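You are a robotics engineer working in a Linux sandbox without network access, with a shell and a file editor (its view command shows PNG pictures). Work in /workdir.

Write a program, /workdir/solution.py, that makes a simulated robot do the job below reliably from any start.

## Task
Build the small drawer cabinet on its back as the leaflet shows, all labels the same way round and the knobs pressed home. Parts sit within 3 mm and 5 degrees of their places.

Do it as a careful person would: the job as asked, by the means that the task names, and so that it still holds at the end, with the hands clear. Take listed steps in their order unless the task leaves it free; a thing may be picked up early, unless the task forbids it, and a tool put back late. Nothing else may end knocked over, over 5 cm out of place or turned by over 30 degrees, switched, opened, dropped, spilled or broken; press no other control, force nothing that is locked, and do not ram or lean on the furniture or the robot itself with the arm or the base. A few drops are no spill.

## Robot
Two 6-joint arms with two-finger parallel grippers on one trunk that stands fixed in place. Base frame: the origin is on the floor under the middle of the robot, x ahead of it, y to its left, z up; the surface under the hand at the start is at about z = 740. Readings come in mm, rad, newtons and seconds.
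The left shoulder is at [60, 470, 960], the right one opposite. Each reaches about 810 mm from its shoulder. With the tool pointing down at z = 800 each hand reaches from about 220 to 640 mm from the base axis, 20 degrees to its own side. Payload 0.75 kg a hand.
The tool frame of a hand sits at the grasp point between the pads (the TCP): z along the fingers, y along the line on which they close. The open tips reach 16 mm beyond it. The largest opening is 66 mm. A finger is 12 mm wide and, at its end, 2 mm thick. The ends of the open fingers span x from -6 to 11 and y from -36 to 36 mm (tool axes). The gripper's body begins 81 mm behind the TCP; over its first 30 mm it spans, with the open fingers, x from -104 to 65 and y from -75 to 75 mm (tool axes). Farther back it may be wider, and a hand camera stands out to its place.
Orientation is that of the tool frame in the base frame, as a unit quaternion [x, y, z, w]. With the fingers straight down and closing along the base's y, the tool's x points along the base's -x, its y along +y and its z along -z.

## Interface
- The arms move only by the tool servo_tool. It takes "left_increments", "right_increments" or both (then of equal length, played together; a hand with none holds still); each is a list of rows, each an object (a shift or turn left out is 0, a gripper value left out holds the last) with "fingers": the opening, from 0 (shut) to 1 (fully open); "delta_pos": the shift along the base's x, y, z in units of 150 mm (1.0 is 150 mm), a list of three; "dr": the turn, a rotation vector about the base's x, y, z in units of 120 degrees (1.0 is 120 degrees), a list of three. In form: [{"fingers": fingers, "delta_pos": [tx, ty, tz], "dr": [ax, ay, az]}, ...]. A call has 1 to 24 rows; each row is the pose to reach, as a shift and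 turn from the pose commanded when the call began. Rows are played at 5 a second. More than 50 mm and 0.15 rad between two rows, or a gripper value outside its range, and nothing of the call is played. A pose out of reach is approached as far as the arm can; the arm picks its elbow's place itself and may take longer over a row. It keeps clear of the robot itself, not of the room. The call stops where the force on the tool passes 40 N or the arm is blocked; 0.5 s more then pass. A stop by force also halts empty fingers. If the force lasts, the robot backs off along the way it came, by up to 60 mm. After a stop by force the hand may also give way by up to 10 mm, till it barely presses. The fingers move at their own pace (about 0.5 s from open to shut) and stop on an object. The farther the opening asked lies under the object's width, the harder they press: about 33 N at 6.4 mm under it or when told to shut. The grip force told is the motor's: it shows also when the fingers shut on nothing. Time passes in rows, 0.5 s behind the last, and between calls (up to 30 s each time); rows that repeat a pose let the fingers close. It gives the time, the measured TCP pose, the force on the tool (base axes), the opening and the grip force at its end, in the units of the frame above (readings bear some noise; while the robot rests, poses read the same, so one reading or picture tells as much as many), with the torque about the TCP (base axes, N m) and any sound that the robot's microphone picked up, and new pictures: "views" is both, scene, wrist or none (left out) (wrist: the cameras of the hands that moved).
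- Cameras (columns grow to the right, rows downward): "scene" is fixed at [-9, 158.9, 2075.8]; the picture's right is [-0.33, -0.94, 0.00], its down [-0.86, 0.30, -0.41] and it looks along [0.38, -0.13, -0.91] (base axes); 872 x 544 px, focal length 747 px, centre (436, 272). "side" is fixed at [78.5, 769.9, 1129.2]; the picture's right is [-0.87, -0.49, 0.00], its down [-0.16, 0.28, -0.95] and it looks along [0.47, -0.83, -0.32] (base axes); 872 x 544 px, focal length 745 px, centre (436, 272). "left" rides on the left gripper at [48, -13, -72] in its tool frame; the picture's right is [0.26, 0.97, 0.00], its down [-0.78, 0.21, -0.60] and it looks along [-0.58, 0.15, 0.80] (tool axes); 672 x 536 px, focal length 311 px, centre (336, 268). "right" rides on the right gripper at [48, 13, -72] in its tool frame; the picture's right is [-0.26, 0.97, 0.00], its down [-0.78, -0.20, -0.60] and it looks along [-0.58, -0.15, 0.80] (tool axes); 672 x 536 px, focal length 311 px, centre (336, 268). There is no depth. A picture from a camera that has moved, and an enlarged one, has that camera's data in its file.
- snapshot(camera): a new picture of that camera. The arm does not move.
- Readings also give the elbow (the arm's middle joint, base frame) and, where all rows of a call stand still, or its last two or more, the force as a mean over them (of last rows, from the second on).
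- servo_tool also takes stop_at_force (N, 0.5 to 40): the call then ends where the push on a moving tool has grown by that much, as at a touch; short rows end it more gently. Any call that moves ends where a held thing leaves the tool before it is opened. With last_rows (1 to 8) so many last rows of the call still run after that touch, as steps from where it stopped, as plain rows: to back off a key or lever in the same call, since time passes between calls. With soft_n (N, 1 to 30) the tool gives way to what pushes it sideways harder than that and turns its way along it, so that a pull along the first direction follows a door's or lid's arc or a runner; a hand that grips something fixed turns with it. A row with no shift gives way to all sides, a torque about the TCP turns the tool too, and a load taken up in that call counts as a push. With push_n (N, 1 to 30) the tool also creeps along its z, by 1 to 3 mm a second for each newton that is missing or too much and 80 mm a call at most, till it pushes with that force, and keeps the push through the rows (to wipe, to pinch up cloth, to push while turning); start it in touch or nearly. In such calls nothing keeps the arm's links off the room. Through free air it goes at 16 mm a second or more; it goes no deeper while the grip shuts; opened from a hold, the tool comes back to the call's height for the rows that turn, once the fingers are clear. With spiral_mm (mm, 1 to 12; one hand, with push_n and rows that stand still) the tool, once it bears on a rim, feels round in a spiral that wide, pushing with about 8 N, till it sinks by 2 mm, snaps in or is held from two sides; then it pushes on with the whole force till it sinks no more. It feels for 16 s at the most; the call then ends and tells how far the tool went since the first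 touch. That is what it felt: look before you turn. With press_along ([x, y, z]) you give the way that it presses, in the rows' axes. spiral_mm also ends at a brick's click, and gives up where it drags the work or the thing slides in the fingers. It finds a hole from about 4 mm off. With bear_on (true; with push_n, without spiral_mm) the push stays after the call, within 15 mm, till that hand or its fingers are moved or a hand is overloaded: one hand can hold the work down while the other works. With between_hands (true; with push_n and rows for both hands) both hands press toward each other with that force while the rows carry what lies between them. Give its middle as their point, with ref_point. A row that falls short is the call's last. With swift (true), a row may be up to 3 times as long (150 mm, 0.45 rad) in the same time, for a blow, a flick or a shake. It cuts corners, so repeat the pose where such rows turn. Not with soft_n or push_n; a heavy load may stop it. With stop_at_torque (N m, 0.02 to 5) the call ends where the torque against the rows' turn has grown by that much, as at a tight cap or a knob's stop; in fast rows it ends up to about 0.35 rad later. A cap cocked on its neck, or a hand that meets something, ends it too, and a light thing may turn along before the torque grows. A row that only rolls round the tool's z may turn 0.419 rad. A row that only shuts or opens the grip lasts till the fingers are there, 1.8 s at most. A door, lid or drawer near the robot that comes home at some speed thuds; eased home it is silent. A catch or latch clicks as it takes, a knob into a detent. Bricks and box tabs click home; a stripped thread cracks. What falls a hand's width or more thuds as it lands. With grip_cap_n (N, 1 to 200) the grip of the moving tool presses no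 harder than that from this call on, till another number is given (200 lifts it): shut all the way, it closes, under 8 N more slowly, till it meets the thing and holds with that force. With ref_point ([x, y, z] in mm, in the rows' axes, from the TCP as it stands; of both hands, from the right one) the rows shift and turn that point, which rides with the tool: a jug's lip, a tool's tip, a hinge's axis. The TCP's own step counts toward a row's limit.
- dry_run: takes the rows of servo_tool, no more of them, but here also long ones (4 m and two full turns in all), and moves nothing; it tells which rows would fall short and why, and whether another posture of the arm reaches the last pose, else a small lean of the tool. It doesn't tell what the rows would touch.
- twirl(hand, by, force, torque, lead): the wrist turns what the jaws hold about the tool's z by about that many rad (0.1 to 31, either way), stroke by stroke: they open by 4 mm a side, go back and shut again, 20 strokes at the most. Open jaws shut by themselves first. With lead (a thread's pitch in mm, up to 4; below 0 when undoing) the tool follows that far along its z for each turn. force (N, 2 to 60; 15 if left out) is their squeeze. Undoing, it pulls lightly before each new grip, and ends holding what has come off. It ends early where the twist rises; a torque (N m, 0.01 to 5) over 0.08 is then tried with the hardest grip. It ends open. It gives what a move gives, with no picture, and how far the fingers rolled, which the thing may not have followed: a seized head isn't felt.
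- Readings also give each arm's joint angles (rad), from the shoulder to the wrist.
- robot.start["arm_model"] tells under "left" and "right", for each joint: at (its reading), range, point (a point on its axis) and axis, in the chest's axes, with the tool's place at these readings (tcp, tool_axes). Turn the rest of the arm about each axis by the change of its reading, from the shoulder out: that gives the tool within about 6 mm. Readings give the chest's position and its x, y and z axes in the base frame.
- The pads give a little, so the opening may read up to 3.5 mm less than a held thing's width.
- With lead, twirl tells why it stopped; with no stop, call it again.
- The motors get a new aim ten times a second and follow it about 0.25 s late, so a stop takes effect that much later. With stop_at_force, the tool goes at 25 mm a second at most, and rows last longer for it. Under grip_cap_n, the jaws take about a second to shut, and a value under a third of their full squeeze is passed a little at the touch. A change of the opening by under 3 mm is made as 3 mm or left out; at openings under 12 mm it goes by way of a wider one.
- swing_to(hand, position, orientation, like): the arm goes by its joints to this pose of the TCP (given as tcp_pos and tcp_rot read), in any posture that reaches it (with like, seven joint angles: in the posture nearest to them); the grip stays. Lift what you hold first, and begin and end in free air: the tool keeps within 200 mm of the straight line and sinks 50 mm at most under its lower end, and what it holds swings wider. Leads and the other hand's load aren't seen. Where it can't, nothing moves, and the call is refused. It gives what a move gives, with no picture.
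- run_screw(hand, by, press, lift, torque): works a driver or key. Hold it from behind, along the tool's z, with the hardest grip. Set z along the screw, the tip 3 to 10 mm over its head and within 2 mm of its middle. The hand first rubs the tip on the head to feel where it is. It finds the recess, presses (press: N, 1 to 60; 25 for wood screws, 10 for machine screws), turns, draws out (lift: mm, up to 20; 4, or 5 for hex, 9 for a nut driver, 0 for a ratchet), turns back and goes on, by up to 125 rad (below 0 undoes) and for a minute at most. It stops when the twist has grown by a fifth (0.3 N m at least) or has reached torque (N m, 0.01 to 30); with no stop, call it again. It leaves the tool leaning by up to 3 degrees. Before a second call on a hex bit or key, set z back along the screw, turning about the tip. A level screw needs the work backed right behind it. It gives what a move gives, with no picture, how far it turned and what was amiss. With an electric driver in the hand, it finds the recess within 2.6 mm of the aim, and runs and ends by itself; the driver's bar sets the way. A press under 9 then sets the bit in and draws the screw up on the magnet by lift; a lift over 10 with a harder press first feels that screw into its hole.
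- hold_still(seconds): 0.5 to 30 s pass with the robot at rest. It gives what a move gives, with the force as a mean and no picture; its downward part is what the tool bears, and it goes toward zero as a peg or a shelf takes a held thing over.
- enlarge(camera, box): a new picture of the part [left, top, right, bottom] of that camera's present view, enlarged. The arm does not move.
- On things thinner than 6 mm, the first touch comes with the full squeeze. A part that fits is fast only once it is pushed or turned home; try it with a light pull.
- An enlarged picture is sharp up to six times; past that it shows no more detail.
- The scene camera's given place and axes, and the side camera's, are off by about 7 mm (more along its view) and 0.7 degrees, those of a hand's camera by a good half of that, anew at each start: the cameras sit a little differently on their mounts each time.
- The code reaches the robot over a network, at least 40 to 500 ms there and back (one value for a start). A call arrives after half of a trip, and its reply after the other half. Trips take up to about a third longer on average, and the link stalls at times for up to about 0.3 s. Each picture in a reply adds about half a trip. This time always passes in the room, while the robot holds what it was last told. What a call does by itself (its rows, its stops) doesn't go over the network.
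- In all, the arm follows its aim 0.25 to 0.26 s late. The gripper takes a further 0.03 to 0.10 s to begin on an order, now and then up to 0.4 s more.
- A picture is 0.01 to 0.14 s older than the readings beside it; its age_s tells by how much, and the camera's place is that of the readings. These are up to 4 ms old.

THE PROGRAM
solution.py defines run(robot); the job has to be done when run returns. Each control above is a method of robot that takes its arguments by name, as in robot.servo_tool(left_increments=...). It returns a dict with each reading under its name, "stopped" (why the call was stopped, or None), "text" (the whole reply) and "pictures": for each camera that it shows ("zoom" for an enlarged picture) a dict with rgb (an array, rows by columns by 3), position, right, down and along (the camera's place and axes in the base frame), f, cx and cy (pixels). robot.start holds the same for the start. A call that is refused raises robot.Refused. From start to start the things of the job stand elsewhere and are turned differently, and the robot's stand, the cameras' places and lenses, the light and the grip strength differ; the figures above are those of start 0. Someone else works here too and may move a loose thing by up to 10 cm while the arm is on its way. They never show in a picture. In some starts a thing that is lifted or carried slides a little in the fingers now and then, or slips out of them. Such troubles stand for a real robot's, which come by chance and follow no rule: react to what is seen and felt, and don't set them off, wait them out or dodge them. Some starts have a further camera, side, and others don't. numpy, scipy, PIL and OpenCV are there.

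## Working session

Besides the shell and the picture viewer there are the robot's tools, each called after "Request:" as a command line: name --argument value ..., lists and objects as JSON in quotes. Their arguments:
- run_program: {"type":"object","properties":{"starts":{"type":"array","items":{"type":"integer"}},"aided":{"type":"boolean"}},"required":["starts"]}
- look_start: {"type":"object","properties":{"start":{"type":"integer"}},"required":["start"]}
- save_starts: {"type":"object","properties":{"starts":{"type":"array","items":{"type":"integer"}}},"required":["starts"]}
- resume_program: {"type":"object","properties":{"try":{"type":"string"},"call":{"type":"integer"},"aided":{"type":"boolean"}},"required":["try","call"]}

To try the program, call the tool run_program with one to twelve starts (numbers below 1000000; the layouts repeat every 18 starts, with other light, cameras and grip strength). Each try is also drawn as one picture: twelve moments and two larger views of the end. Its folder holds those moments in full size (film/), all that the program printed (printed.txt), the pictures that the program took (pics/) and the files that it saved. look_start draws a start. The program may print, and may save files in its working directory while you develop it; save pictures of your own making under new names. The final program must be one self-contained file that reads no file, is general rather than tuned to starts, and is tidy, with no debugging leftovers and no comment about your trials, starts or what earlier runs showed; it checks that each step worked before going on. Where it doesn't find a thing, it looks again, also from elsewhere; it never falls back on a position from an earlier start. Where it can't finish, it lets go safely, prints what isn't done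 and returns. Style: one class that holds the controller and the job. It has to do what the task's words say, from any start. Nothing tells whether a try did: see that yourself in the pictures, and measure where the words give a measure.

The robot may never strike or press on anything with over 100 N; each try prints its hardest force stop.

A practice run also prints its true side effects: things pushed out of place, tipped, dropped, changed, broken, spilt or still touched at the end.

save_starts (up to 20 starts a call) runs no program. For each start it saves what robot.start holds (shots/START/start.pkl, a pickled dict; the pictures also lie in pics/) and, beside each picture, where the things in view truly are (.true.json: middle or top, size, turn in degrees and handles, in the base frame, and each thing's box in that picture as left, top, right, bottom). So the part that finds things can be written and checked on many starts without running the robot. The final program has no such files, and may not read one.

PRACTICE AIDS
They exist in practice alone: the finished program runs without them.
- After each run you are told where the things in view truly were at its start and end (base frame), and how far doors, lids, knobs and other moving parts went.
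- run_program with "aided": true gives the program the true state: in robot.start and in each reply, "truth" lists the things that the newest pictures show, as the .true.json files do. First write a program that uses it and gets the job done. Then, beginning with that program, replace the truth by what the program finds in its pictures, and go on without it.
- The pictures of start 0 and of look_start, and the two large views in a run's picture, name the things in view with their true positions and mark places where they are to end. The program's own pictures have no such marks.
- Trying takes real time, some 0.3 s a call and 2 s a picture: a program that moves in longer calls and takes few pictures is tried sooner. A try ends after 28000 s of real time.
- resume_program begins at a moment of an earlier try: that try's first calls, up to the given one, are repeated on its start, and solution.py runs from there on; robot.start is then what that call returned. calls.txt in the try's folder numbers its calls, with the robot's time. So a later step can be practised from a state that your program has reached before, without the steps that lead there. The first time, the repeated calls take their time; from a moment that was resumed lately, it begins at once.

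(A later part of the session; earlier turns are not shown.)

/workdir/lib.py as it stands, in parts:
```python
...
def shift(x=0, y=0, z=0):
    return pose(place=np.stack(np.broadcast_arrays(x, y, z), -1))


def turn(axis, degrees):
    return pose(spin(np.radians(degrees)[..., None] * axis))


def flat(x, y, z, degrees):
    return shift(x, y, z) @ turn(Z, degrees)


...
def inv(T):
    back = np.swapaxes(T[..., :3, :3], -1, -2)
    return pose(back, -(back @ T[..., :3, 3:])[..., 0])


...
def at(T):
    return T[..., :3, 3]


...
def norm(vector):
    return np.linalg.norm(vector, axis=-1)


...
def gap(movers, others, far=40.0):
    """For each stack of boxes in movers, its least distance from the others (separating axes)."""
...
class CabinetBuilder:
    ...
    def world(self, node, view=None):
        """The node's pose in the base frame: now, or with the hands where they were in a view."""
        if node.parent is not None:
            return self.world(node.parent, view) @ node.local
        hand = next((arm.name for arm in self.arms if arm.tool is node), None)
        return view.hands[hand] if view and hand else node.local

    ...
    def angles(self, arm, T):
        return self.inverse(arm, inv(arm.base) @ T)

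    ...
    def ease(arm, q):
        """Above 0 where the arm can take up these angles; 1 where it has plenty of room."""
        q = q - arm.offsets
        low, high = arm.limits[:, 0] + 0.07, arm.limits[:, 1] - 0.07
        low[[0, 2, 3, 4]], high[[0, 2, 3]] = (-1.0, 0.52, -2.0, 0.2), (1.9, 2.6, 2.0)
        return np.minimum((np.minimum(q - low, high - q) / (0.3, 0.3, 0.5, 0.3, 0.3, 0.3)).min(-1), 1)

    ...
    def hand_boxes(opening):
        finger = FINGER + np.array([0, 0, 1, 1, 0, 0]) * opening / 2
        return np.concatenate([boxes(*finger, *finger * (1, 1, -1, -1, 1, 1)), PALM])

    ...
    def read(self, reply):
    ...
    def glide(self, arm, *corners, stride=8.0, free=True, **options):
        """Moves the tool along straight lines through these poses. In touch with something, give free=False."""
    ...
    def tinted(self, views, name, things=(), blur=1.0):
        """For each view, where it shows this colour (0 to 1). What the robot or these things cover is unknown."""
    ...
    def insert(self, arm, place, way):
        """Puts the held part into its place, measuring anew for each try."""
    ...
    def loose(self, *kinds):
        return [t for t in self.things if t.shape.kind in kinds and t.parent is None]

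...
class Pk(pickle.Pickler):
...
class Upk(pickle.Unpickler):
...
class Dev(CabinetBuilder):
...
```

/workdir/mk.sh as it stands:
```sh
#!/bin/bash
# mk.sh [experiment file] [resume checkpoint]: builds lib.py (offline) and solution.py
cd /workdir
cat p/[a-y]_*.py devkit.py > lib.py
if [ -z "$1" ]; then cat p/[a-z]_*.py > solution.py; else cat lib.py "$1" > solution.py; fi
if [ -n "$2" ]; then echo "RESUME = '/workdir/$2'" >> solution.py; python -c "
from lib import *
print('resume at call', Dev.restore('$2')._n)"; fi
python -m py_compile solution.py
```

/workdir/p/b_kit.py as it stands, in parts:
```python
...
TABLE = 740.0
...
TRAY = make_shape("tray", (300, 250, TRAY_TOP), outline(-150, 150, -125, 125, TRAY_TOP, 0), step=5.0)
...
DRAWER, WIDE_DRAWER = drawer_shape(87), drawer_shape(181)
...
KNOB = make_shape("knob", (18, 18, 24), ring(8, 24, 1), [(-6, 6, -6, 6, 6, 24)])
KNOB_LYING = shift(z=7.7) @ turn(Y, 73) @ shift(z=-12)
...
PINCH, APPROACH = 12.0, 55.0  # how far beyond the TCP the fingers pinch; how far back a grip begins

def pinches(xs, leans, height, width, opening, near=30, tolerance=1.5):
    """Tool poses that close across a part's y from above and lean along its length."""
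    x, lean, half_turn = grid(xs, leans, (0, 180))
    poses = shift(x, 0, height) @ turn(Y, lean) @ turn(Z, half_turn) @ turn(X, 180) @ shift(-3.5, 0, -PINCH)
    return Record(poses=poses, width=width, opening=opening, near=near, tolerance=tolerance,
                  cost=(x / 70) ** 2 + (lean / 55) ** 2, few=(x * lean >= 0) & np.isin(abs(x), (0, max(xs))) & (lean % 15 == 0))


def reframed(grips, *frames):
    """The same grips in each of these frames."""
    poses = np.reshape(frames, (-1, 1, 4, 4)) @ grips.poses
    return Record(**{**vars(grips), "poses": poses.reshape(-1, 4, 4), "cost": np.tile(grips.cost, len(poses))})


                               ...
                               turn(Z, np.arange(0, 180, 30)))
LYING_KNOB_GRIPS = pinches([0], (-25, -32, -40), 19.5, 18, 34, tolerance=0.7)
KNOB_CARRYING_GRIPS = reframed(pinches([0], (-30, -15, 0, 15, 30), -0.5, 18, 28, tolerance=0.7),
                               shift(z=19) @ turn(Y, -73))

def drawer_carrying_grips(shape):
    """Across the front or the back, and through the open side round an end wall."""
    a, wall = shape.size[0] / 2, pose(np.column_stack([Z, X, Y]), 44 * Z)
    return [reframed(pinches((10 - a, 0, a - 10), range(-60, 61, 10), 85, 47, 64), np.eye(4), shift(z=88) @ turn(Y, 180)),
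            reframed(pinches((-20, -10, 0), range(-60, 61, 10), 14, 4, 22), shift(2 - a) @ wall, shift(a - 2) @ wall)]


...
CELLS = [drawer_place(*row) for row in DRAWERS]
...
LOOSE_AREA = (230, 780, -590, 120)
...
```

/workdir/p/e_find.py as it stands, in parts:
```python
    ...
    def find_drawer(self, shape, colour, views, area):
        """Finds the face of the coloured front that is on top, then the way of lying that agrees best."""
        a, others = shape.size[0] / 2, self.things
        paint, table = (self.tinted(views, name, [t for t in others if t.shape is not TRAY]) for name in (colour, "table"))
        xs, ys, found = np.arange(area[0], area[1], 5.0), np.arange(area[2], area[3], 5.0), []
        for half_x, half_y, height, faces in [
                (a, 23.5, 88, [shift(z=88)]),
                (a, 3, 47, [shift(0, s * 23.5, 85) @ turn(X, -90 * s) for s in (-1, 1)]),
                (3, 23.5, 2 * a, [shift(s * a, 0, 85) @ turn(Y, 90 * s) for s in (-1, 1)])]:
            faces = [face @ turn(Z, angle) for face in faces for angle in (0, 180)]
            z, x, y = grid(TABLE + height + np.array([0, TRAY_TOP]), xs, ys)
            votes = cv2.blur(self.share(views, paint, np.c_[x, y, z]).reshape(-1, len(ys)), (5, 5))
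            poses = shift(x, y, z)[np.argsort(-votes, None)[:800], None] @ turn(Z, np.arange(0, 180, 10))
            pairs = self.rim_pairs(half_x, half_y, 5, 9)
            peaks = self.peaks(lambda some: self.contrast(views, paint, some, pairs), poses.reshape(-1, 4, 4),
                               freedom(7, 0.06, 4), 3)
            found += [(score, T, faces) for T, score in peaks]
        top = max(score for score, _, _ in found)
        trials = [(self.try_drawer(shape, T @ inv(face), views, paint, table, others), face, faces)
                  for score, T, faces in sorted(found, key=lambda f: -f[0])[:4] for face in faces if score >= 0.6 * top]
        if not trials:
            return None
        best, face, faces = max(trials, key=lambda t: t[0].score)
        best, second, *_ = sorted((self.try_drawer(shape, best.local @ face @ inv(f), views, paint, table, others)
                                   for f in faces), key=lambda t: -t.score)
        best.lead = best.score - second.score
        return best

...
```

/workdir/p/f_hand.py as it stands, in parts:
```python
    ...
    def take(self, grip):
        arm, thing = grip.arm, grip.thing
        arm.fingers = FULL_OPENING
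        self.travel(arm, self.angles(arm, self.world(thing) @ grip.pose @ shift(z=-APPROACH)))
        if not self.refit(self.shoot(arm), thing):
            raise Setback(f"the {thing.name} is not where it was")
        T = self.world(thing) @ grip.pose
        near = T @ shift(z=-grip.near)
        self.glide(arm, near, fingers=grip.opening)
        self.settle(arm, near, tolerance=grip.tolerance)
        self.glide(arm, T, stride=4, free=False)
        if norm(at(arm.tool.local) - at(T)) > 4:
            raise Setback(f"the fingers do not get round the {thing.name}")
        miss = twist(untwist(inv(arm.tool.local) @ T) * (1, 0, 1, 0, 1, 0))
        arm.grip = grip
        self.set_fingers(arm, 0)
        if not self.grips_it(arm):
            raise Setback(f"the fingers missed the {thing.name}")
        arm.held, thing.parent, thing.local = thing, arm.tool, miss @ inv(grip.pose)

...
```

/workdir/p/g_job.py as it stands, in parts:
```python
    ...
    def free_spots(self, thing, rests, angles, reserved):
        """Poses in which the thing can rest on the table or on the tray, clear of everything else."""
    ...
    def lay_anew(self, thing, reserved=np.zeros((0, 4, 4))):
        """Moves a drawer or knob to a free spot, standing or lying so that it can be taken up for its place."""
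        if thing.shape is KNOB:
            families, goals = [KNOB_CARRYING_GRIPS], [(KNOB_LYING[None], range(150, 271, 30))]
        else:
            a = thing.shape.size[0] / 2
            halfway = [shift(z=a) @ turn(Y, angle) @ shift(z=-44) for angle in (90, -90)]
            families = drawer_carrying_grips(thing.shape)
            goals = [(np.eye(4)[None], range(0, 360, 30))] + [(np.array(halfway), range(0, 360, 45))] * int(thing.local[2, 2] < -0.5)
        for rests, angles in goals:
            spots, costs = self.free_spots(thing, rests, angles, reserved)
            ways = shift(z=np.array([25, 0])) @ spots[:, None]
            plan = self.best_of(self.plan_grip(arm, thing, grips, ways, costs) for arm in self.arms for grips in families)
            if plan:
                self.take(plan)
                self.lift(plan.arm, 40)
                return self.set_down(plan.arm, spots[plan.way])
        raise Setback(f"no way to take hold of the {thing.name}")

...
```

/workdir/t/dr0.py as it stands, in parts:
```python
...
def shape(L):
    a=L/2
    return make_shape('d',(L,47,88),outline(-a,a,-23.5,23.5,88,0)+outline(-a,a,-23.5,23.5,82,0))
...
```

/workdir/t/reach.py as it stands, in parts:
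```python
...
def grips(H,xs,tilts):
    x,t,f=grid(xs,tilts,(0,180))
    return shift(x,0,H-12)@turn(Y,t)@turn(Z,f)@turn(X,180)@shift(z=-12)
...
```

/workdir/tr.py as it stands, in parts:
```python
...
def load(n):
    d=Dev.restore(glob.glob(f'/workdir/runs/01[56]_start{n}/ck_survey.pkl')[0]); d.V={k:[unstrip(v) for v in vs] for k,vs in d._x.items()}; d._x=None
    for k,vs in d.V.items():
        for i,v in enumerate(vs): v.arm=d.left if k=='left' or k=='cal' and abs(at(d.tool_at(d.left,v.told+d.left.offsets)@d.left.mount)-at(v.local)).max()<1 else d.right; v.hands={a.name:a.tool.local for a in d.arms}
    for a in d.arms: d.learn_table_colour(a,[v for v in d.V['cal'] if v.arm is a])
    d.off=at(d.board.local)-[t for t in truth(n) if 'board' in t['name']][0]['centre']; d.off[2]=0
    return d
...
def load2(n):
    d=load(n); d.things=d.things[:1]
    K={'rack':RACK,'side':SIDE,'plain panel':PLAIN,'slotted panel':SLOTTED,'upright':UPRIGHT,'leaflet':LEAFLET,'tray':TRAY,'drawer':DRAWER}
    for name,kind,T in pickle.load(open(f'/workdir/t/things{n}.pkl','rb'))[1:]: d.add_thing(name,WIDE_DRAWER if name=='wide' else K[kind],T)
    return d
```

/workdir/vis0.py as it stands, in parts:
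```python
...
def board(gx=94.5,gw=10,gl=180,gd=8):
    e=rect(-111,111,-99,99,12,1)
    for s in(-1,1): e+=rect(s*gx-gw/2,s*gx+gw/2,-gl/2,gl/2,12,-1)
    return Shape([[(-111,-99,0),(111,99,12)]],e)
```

```bash
cd /workdir && cat > t/diag.py <<'E'
import sys; sys.path.insert(0,'/workdir')
from tr import *
def site(n):
    d=Dev.__new__(Dev); d.__dict__.update(Upk(open(f'/workdir/t/site{n}.pkl','rb')).load()); d.robot=Record(n=0,clock=0); return d
def diag(d,thing,grips,arm=None):
    arm=arm or d.right
    starts,hand=d.world(thing)@grips.poses,d.hand_boxes(grips.opening)
    E=d.ease(arm,d.angles(arm,np.array([starts,starts@shift(z=-APPROACH),shift(z=40)@starts])))
    R={'own':gap(starts[:,None]@hand,d.world(thing)@thing.shape.solid),'room':gap(starts[:,None]@hand,d.room)}
    for k,t in enumerate(d.things):
        if t is not thing:
            g=gap(starts[:,None]@hand,d.world(t)@t.shape.hull)
            if g.min()<5: R[t.name+str(k)]=g
    room=np.min(list(R.values()),0); e=E.min(0)
    print(thing.name,at(thing.local).round(),'x',thing.local[:3,0],'z',thing.local[:3,2],len(e),'reach',(e>0).sum(),'room',(room>1.5).sum())
    for k in np.argsort(-np.minimum(e*20,room-1.5))[:3]: print('   ',at(starts[k]).round(),starts[k,:3,2],E[:,k],{n:round(float(g[k]),1) for n,g in R.items() if g[k]<8})
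if __name__=='__main__':
    for n in (14,6):
        d=site(n); d.things=[t for t in d.things if t.shape.kind!='drawer' or 'red' in t.name]; t=d.loose('drawer')[0]
        for g in drawer_carrying_grips(DRAWER): diag(d,t,g)
    for n in (4,8,2):
        d=site(n); d.things=[t for t in d.things if t.shape.kind!='drawer']
        for t in d.loose('knob'):
            if t.local[2,2]<.9: diag(d,t,KNOB_CARRYING_GRIPS)
    for n in (2,12): d=site(n); diag(d,[t for t in d.things if 'wide' in t.name][0],CELLS[0].grips)
E
python t/diag.py
```

```text
red drawer [ 654. -360.  763.] x [-0.7   0.71 -0.  ] z [0.71 0.7  0.  ] 156 reach 0 room 0
    [ 747. -316.  763.] [-0.91 -0.42 -0.  ] [-2.4  -2.45 -2.51] {'room': -52.3, 'leaflet9': -16.3}
    [ 750. -323.  763.] [-0.91 -0.42 -0.  ] [-2.39 -2.44 -2.49] {'room': -52.3, 'leaflet9': -14.3}
    [ 750. -320.  763.] [-0.82 -0.57 -0.  ] [-2.06 -2.13 -2.13] {'room': -52.3, 'leaflet9': -20.1}
red drawer [ 654. -360.  763.] x [-0.7   0.71 -0.  ] z [0.71 0.7  0.  ] 156 reach 62 room 80
    [ 645. -311.  788.] [ 0.13  0.12 -0.98] [0.44 0.68 0.54] {}
    [ 651. -305.  787.] [ 0.25  0.24 -0.94] [0.72 1.   0.92] {}
    [ 654. -302.  789.] [ 0.36  0.35 -0.86] [0.92 1.   1.  ] {}
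red drawer [ 517. -211.  792.] x [-0.05 -0.07 -1.  ] z [ 1.    0.   -0.05] 156 reach 24 room 23
    [ 509. -211.  797.] [ 0.73 -0.04 -0.68] [1. 1. 1.] {}
    [ 517. -208.  837.] [ 0.6  -0.05 -0.8 ] [1. 1. 1.] {}
    [ 512. -208.  832.] [ 0.6  -0.05 -0.8 ] [1. 1. 1.] {}
red drawer [ 517. -211.  792.] x [-0.05 -0.07 -1.  ] z [ 1.    0.   -0.05] 156 reach 7 room 2
    [ 556. -184.  830.] [ 0.77 -0.64  0.01] [-0.14 -0.18  0.2 ] {'own': -0.0, 'board0': 0.0, 'tray11': 7.2}
    [ 552. -189.  830.] [ 0.77 -0.64  0.01] [-0.06 -0.09  0.28] {'own': -3.0, 'board0': 7.2, 'tray11': 4.0}
    [ 546. -184.  830.] [ 0.77 -0.64  0.01] [-0.07 -0.11  0.28] {'own': -4.7, 'board0': 0.5, 'tray11': 7.2}
knob [ 298. -197.  744.] x [ 0.05  0.29 -0.96] z [0.15 0.94 0.29] 10 reach 10 room 0
    [ 301. -183.  761.] [ 0. -0. -1.] [1. 1. 1.] {'room': 5.2, 'tray10': -4.0}
    [ 301. -180.  762.] [-0.04 -0.26 -0.97] [0.93 0.96 0.98] {'room': 3.8, 'tray10': -4.0}
    [ 300. -186.  760.] [ 0.04  0.26 -0.97] [0.53 0.73 0.81] {'room': 3.6, 'tray10': -4.1}
knob [ 300. -160.  744.] x [-0.09 -0.28 -0.96] z [-0.29 -0.91  0.29] 10 reach 9 room 0
    [ 293. -181.  761.] [ 0. -0. -1.] [1. 1. 1.] {'room': 5.2, 'tray10': -2.4}
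    [ 292. -184.  760.] [ 0.08  0.25 -0.97] [0.33 0.66 0.74] {'room': 3.6, 'tray10': -2.7}
    [ 295. -174.  761.] [-0.  0. -1.] [1. 1. 1.] {'room': 5.2, 'tray10': -2.7}
knob [ 601. -120.  744.] x [ 0.17 -0.24 -0.96] z [ 0.56 -0.78  0.29] 10 reach 0 room 8
    [ 613. -137.  761.] [ 0.  0. -1.] [-0.72 -0.62 -0.62] {'room': 5.2, 'tray10': 6.9}
    [ 609. -132.  761.] [-0. -0. -1.] [-0.72 -0.62 -0.62] {'room': 5.2}
    [ 611. -134.  762.] [-0.15  0.21 -0.97] [-0.75 -0.62 -0.62] {'room': 3.8}
knob [ 310. -236.  744.] x [-0.29 -0.04 -0.96] z [-0.95 -0.14  0.29] 10 reach 10 room 4
    [ 289. -239.  761.] [ 0. -0. -1.] [0.79 0.83 0.81] {'room': 5.2, 'tray10': 5.2}
    [ 296. -238.  761.] [ 0.  0. -1.] [0.84 0.87 0.86] {'room': 5.2, 'tray10': 4.1}
    [ 293. -239.  762.] [ 0.26  0.04 -0.97] [0.41 0.46 0.53] {'room': 3.8, 'tray10': 4.9}
wide drawer [ 486. -430.  752.] x [1.   0.01 0.  ] z [-0.    0.01  1.  ] 150 reach 83 room 150
    [ 469. -429.  849.] [ 0.09 -0.01 -1.  ] [1. 1. 1.] {'own': 7.6}
    [ 499. -429.  850.] [ 0.09 -0.01 -1.  ] [1. 1. 1.] {'own': 7.6}
    [ 479. -429.  849.] [ 0.09 -0.01 -1.  ] [1. 1. 1.] {'own': 7.6}
wide drawer [ 535. -437.  751.] x [ 1.    0.   -0.01] z [0.01 0.01 1.  ] 150 reach 64 room 143
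    [ 560. -436.  848.] [-0.09 -0.01 -1.  ] [1. 1. 1.] {'own': 7.6}
    [ 540. -436.  848.] [-0.09 -0.01 -1.  ] [1. 1. 1.] {'own': 7.6}
    [ 542. -436.  847.] [-0.27 -0.01 -0.96] [1.   0.79 1.  ] {'own': 7.6}
```

```bash
cd /workdir && python - <<'E'
s=open('p/b_kit.py').read()
s=s.replace("def pinches(xs, leans, height, width, opening, near=30, tolerance=1.5):\n    \"\"\"Tool poses that close across a part's y from above and lean along its length.\"\"\"",
"def pinches(xs, leans, height, width, opening, near=30, tolerance=1.5, sink=0.0):\n    \"\"\"Tool poses that close across a part's y from above and lean along its length.\n\n    The hand settles within the tolerance when it is near, and then goes lower than the pose by the sink.\n    \"\"\"")
s=s.replace("near=near, tolerance=tolerance,\n","near=near, tolerance=tolerance, sink=sink,\n")
a=s.index("LYING_KNOB_GRIPS ="); b=s.index("def drawer_carrying_grips")
s=s[:a]+'''LYING_KNOB_GRIPS = pinches([0], (-27, -35, -43), 19.5, 18, 30, tolerance=0.7, sink=1.0)
# A lying knob is carried across its head, or end to end.
KNOB_CARRYING_GRIPS = [
    reframed(pinches([0], range(-30, 31, 15), -0.5, 18, 28, tolerance=0.7, sink=2.0), shift(z=19) @ turn(Y, -73)),
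    reframed(pinches([0], range(-30, 31, 10), 7.5, 24, 36, tolerance=0.7, sink=4.5), inv(KNOB_LYING) @ turn(Z, 90))]


'''+s[b:]
open('p/b_kit.py','w').write(s)
s=open('p/f_hand.py').read()
s=s.replace('''        self.glide(arm, T, stride=4, free=False)
        if norm(at(arm.tool.local) - at(T)) > 4:''','''        self.glide(arm, shift(z=-grip.sink) @ T, stride=4, free=False)
        if norm(at(arm.tool.local) - at(T)) > 4 + grip.sink:''')
open('p/f_hand.py','w').write(s)
s=open('p/e_find.py').read()
s=s.replace('''        paint, table = (self.tinted(views, name, [t for t in others if t.shape is not TRAY]) for name in (colour, "table"))''','''        veiled = [t for t in others if t.shape.kind not in ("tray", "leaflet")]
        paint, table = (self.tinted(views, name, veiled) for name in (colour, "table"))''')
open('p/e_find.py','w').write(s)
s=open('p/g_job.py').read()
a=s.index("        if thing.shape is KNOB:\n            families"); b=s.index("            ways = shift(z=np.array([25, 0]))")
s=s[:a]+'''        if thing.shape is KNOB:
            families, goals = KNOB_CARRYING_GRIPS, [(KNOB_LYING, range(140, 221, 20))]
        else:
            # Failing upright, it rests on an end or on its closed side, from where one more move stands it up.
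            a = thing.shape.size[0] / 2
            halfway = [shift(z=a) @ turn(Y, 90), shift(z=a) @ turn(Y, -90), shift(z=23.5) @ turn(X, 90)] @ shift(z=-44)
            families, goals = drawer_carrying_grips(thing.shape), [(np.eye(4), range(0, 360, 30)), (halfway, range(0, 360, 45))]
        for rests, angles in goals:
            spots, costs = self.free_spots(thing, rests, angles, reserved)
            costs += 0.3 * self.random.random(len(costs))
'''+s[b:]
open('p/g_job.py','w').write(s)
E
./mk.sh x/e13.py
cat > t/fix6.py <<'E'
from diag import *
for n,name in ((6,'red'),(10,'yellow')):
    s=site(n); t=[x for x in s.things if name in x.name][0]
    if n==6:
        d=load2(n); d.things=[x for x in d.things if x.name!=name]; b=d.find_drawer(DRAWER,name,d.V['right'],LOOSE_AREA); t.local=b.local; print(at(b.local),b.match,b.score)
    else:
        d=load2(n); d.things=[x for x in d.things if x.name!=name]; b=d.find_drawer(DRAWER,name,d.V['right']+d.V['cal'],LOOSE_AREA); t.local=b.local; print(b.local,b.match,b.score,b.lead)
    with open(f'/workdir/t/site{n}.pkl','wb') as f: Pk(f).dump({k:v for k,v in vars(s).items() if k!='robot'})
d=site(2); d.board.local=flat(334,-22,TABLE,-100); R=d.right; p=CELLS[0]
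for w in p.ways:
    T=d.board.local@w.poses@p.grips.poses[:,None]; q=d.angles(R,T); e=d.ease(R,q); room=gap(T.reshape(-1,1,4,4)@d.hand_boxes(62),d.room).reshape(e.shape)
    k=np.argsort(-e.min(1))[:2]
    for i in k: print(at(T[i,0]),T[i,0,:3,2],e[i],q[i,0],room[i])
E
cd t && python fix6.py
```

```text
[ 632.8  -187.82  740.51] 0.9050632911392406 272.36828308105464
[[  -0.88   -0.01    0.47  501.9 ]
 [   0.47   -0.14    0.87 -221.85]
 [   0.06    0.99    0.13  764.58]
 [   0.      0.      0.      1.  ]] 0.8944126704795424 1560.7224571228026 631.9188586235045
[262.37   9.48 959.2 ] [ 0.28  0.28 -0.92] [1. 1. 1. 1. 1. 1. 1. 1.] [ 1.24  0.35  1.48 -0.22  0.95 -0.1 ] [40. 40. 40. 40. 40. 40. 40. 40.]
[262.2    8.41 959.11] [ 0.29  0.36 -0.89] [1. 1. 1. 1. 1. 1. 1. 1.] [ 1.23  0.3   1.58 -0.21  0.81 -0.11] [40. 40. 40. 40. 40. 40. 40. 40.]
[263.59  12.65 956.6 ] [ 0.27  0.15 -0.95] [1. 1. 1. 1. 1. 1. 1. 1.] [ 1.25  0.44  1.32 -0.23  1.15 -0.1 ] [40. 40. 40. 40. 40. 40. 40. 40.]
[263.39  11.58 956.64] [ 0.28  0.23 -0.93] [1. 1. 1. 1. 1. 1. 1. 1.] [ 1.24  0.39  1.43 -0.22  1.01 -0.1 ] [40. 40. 40. 40. 40. 40. 40. 40.]
```

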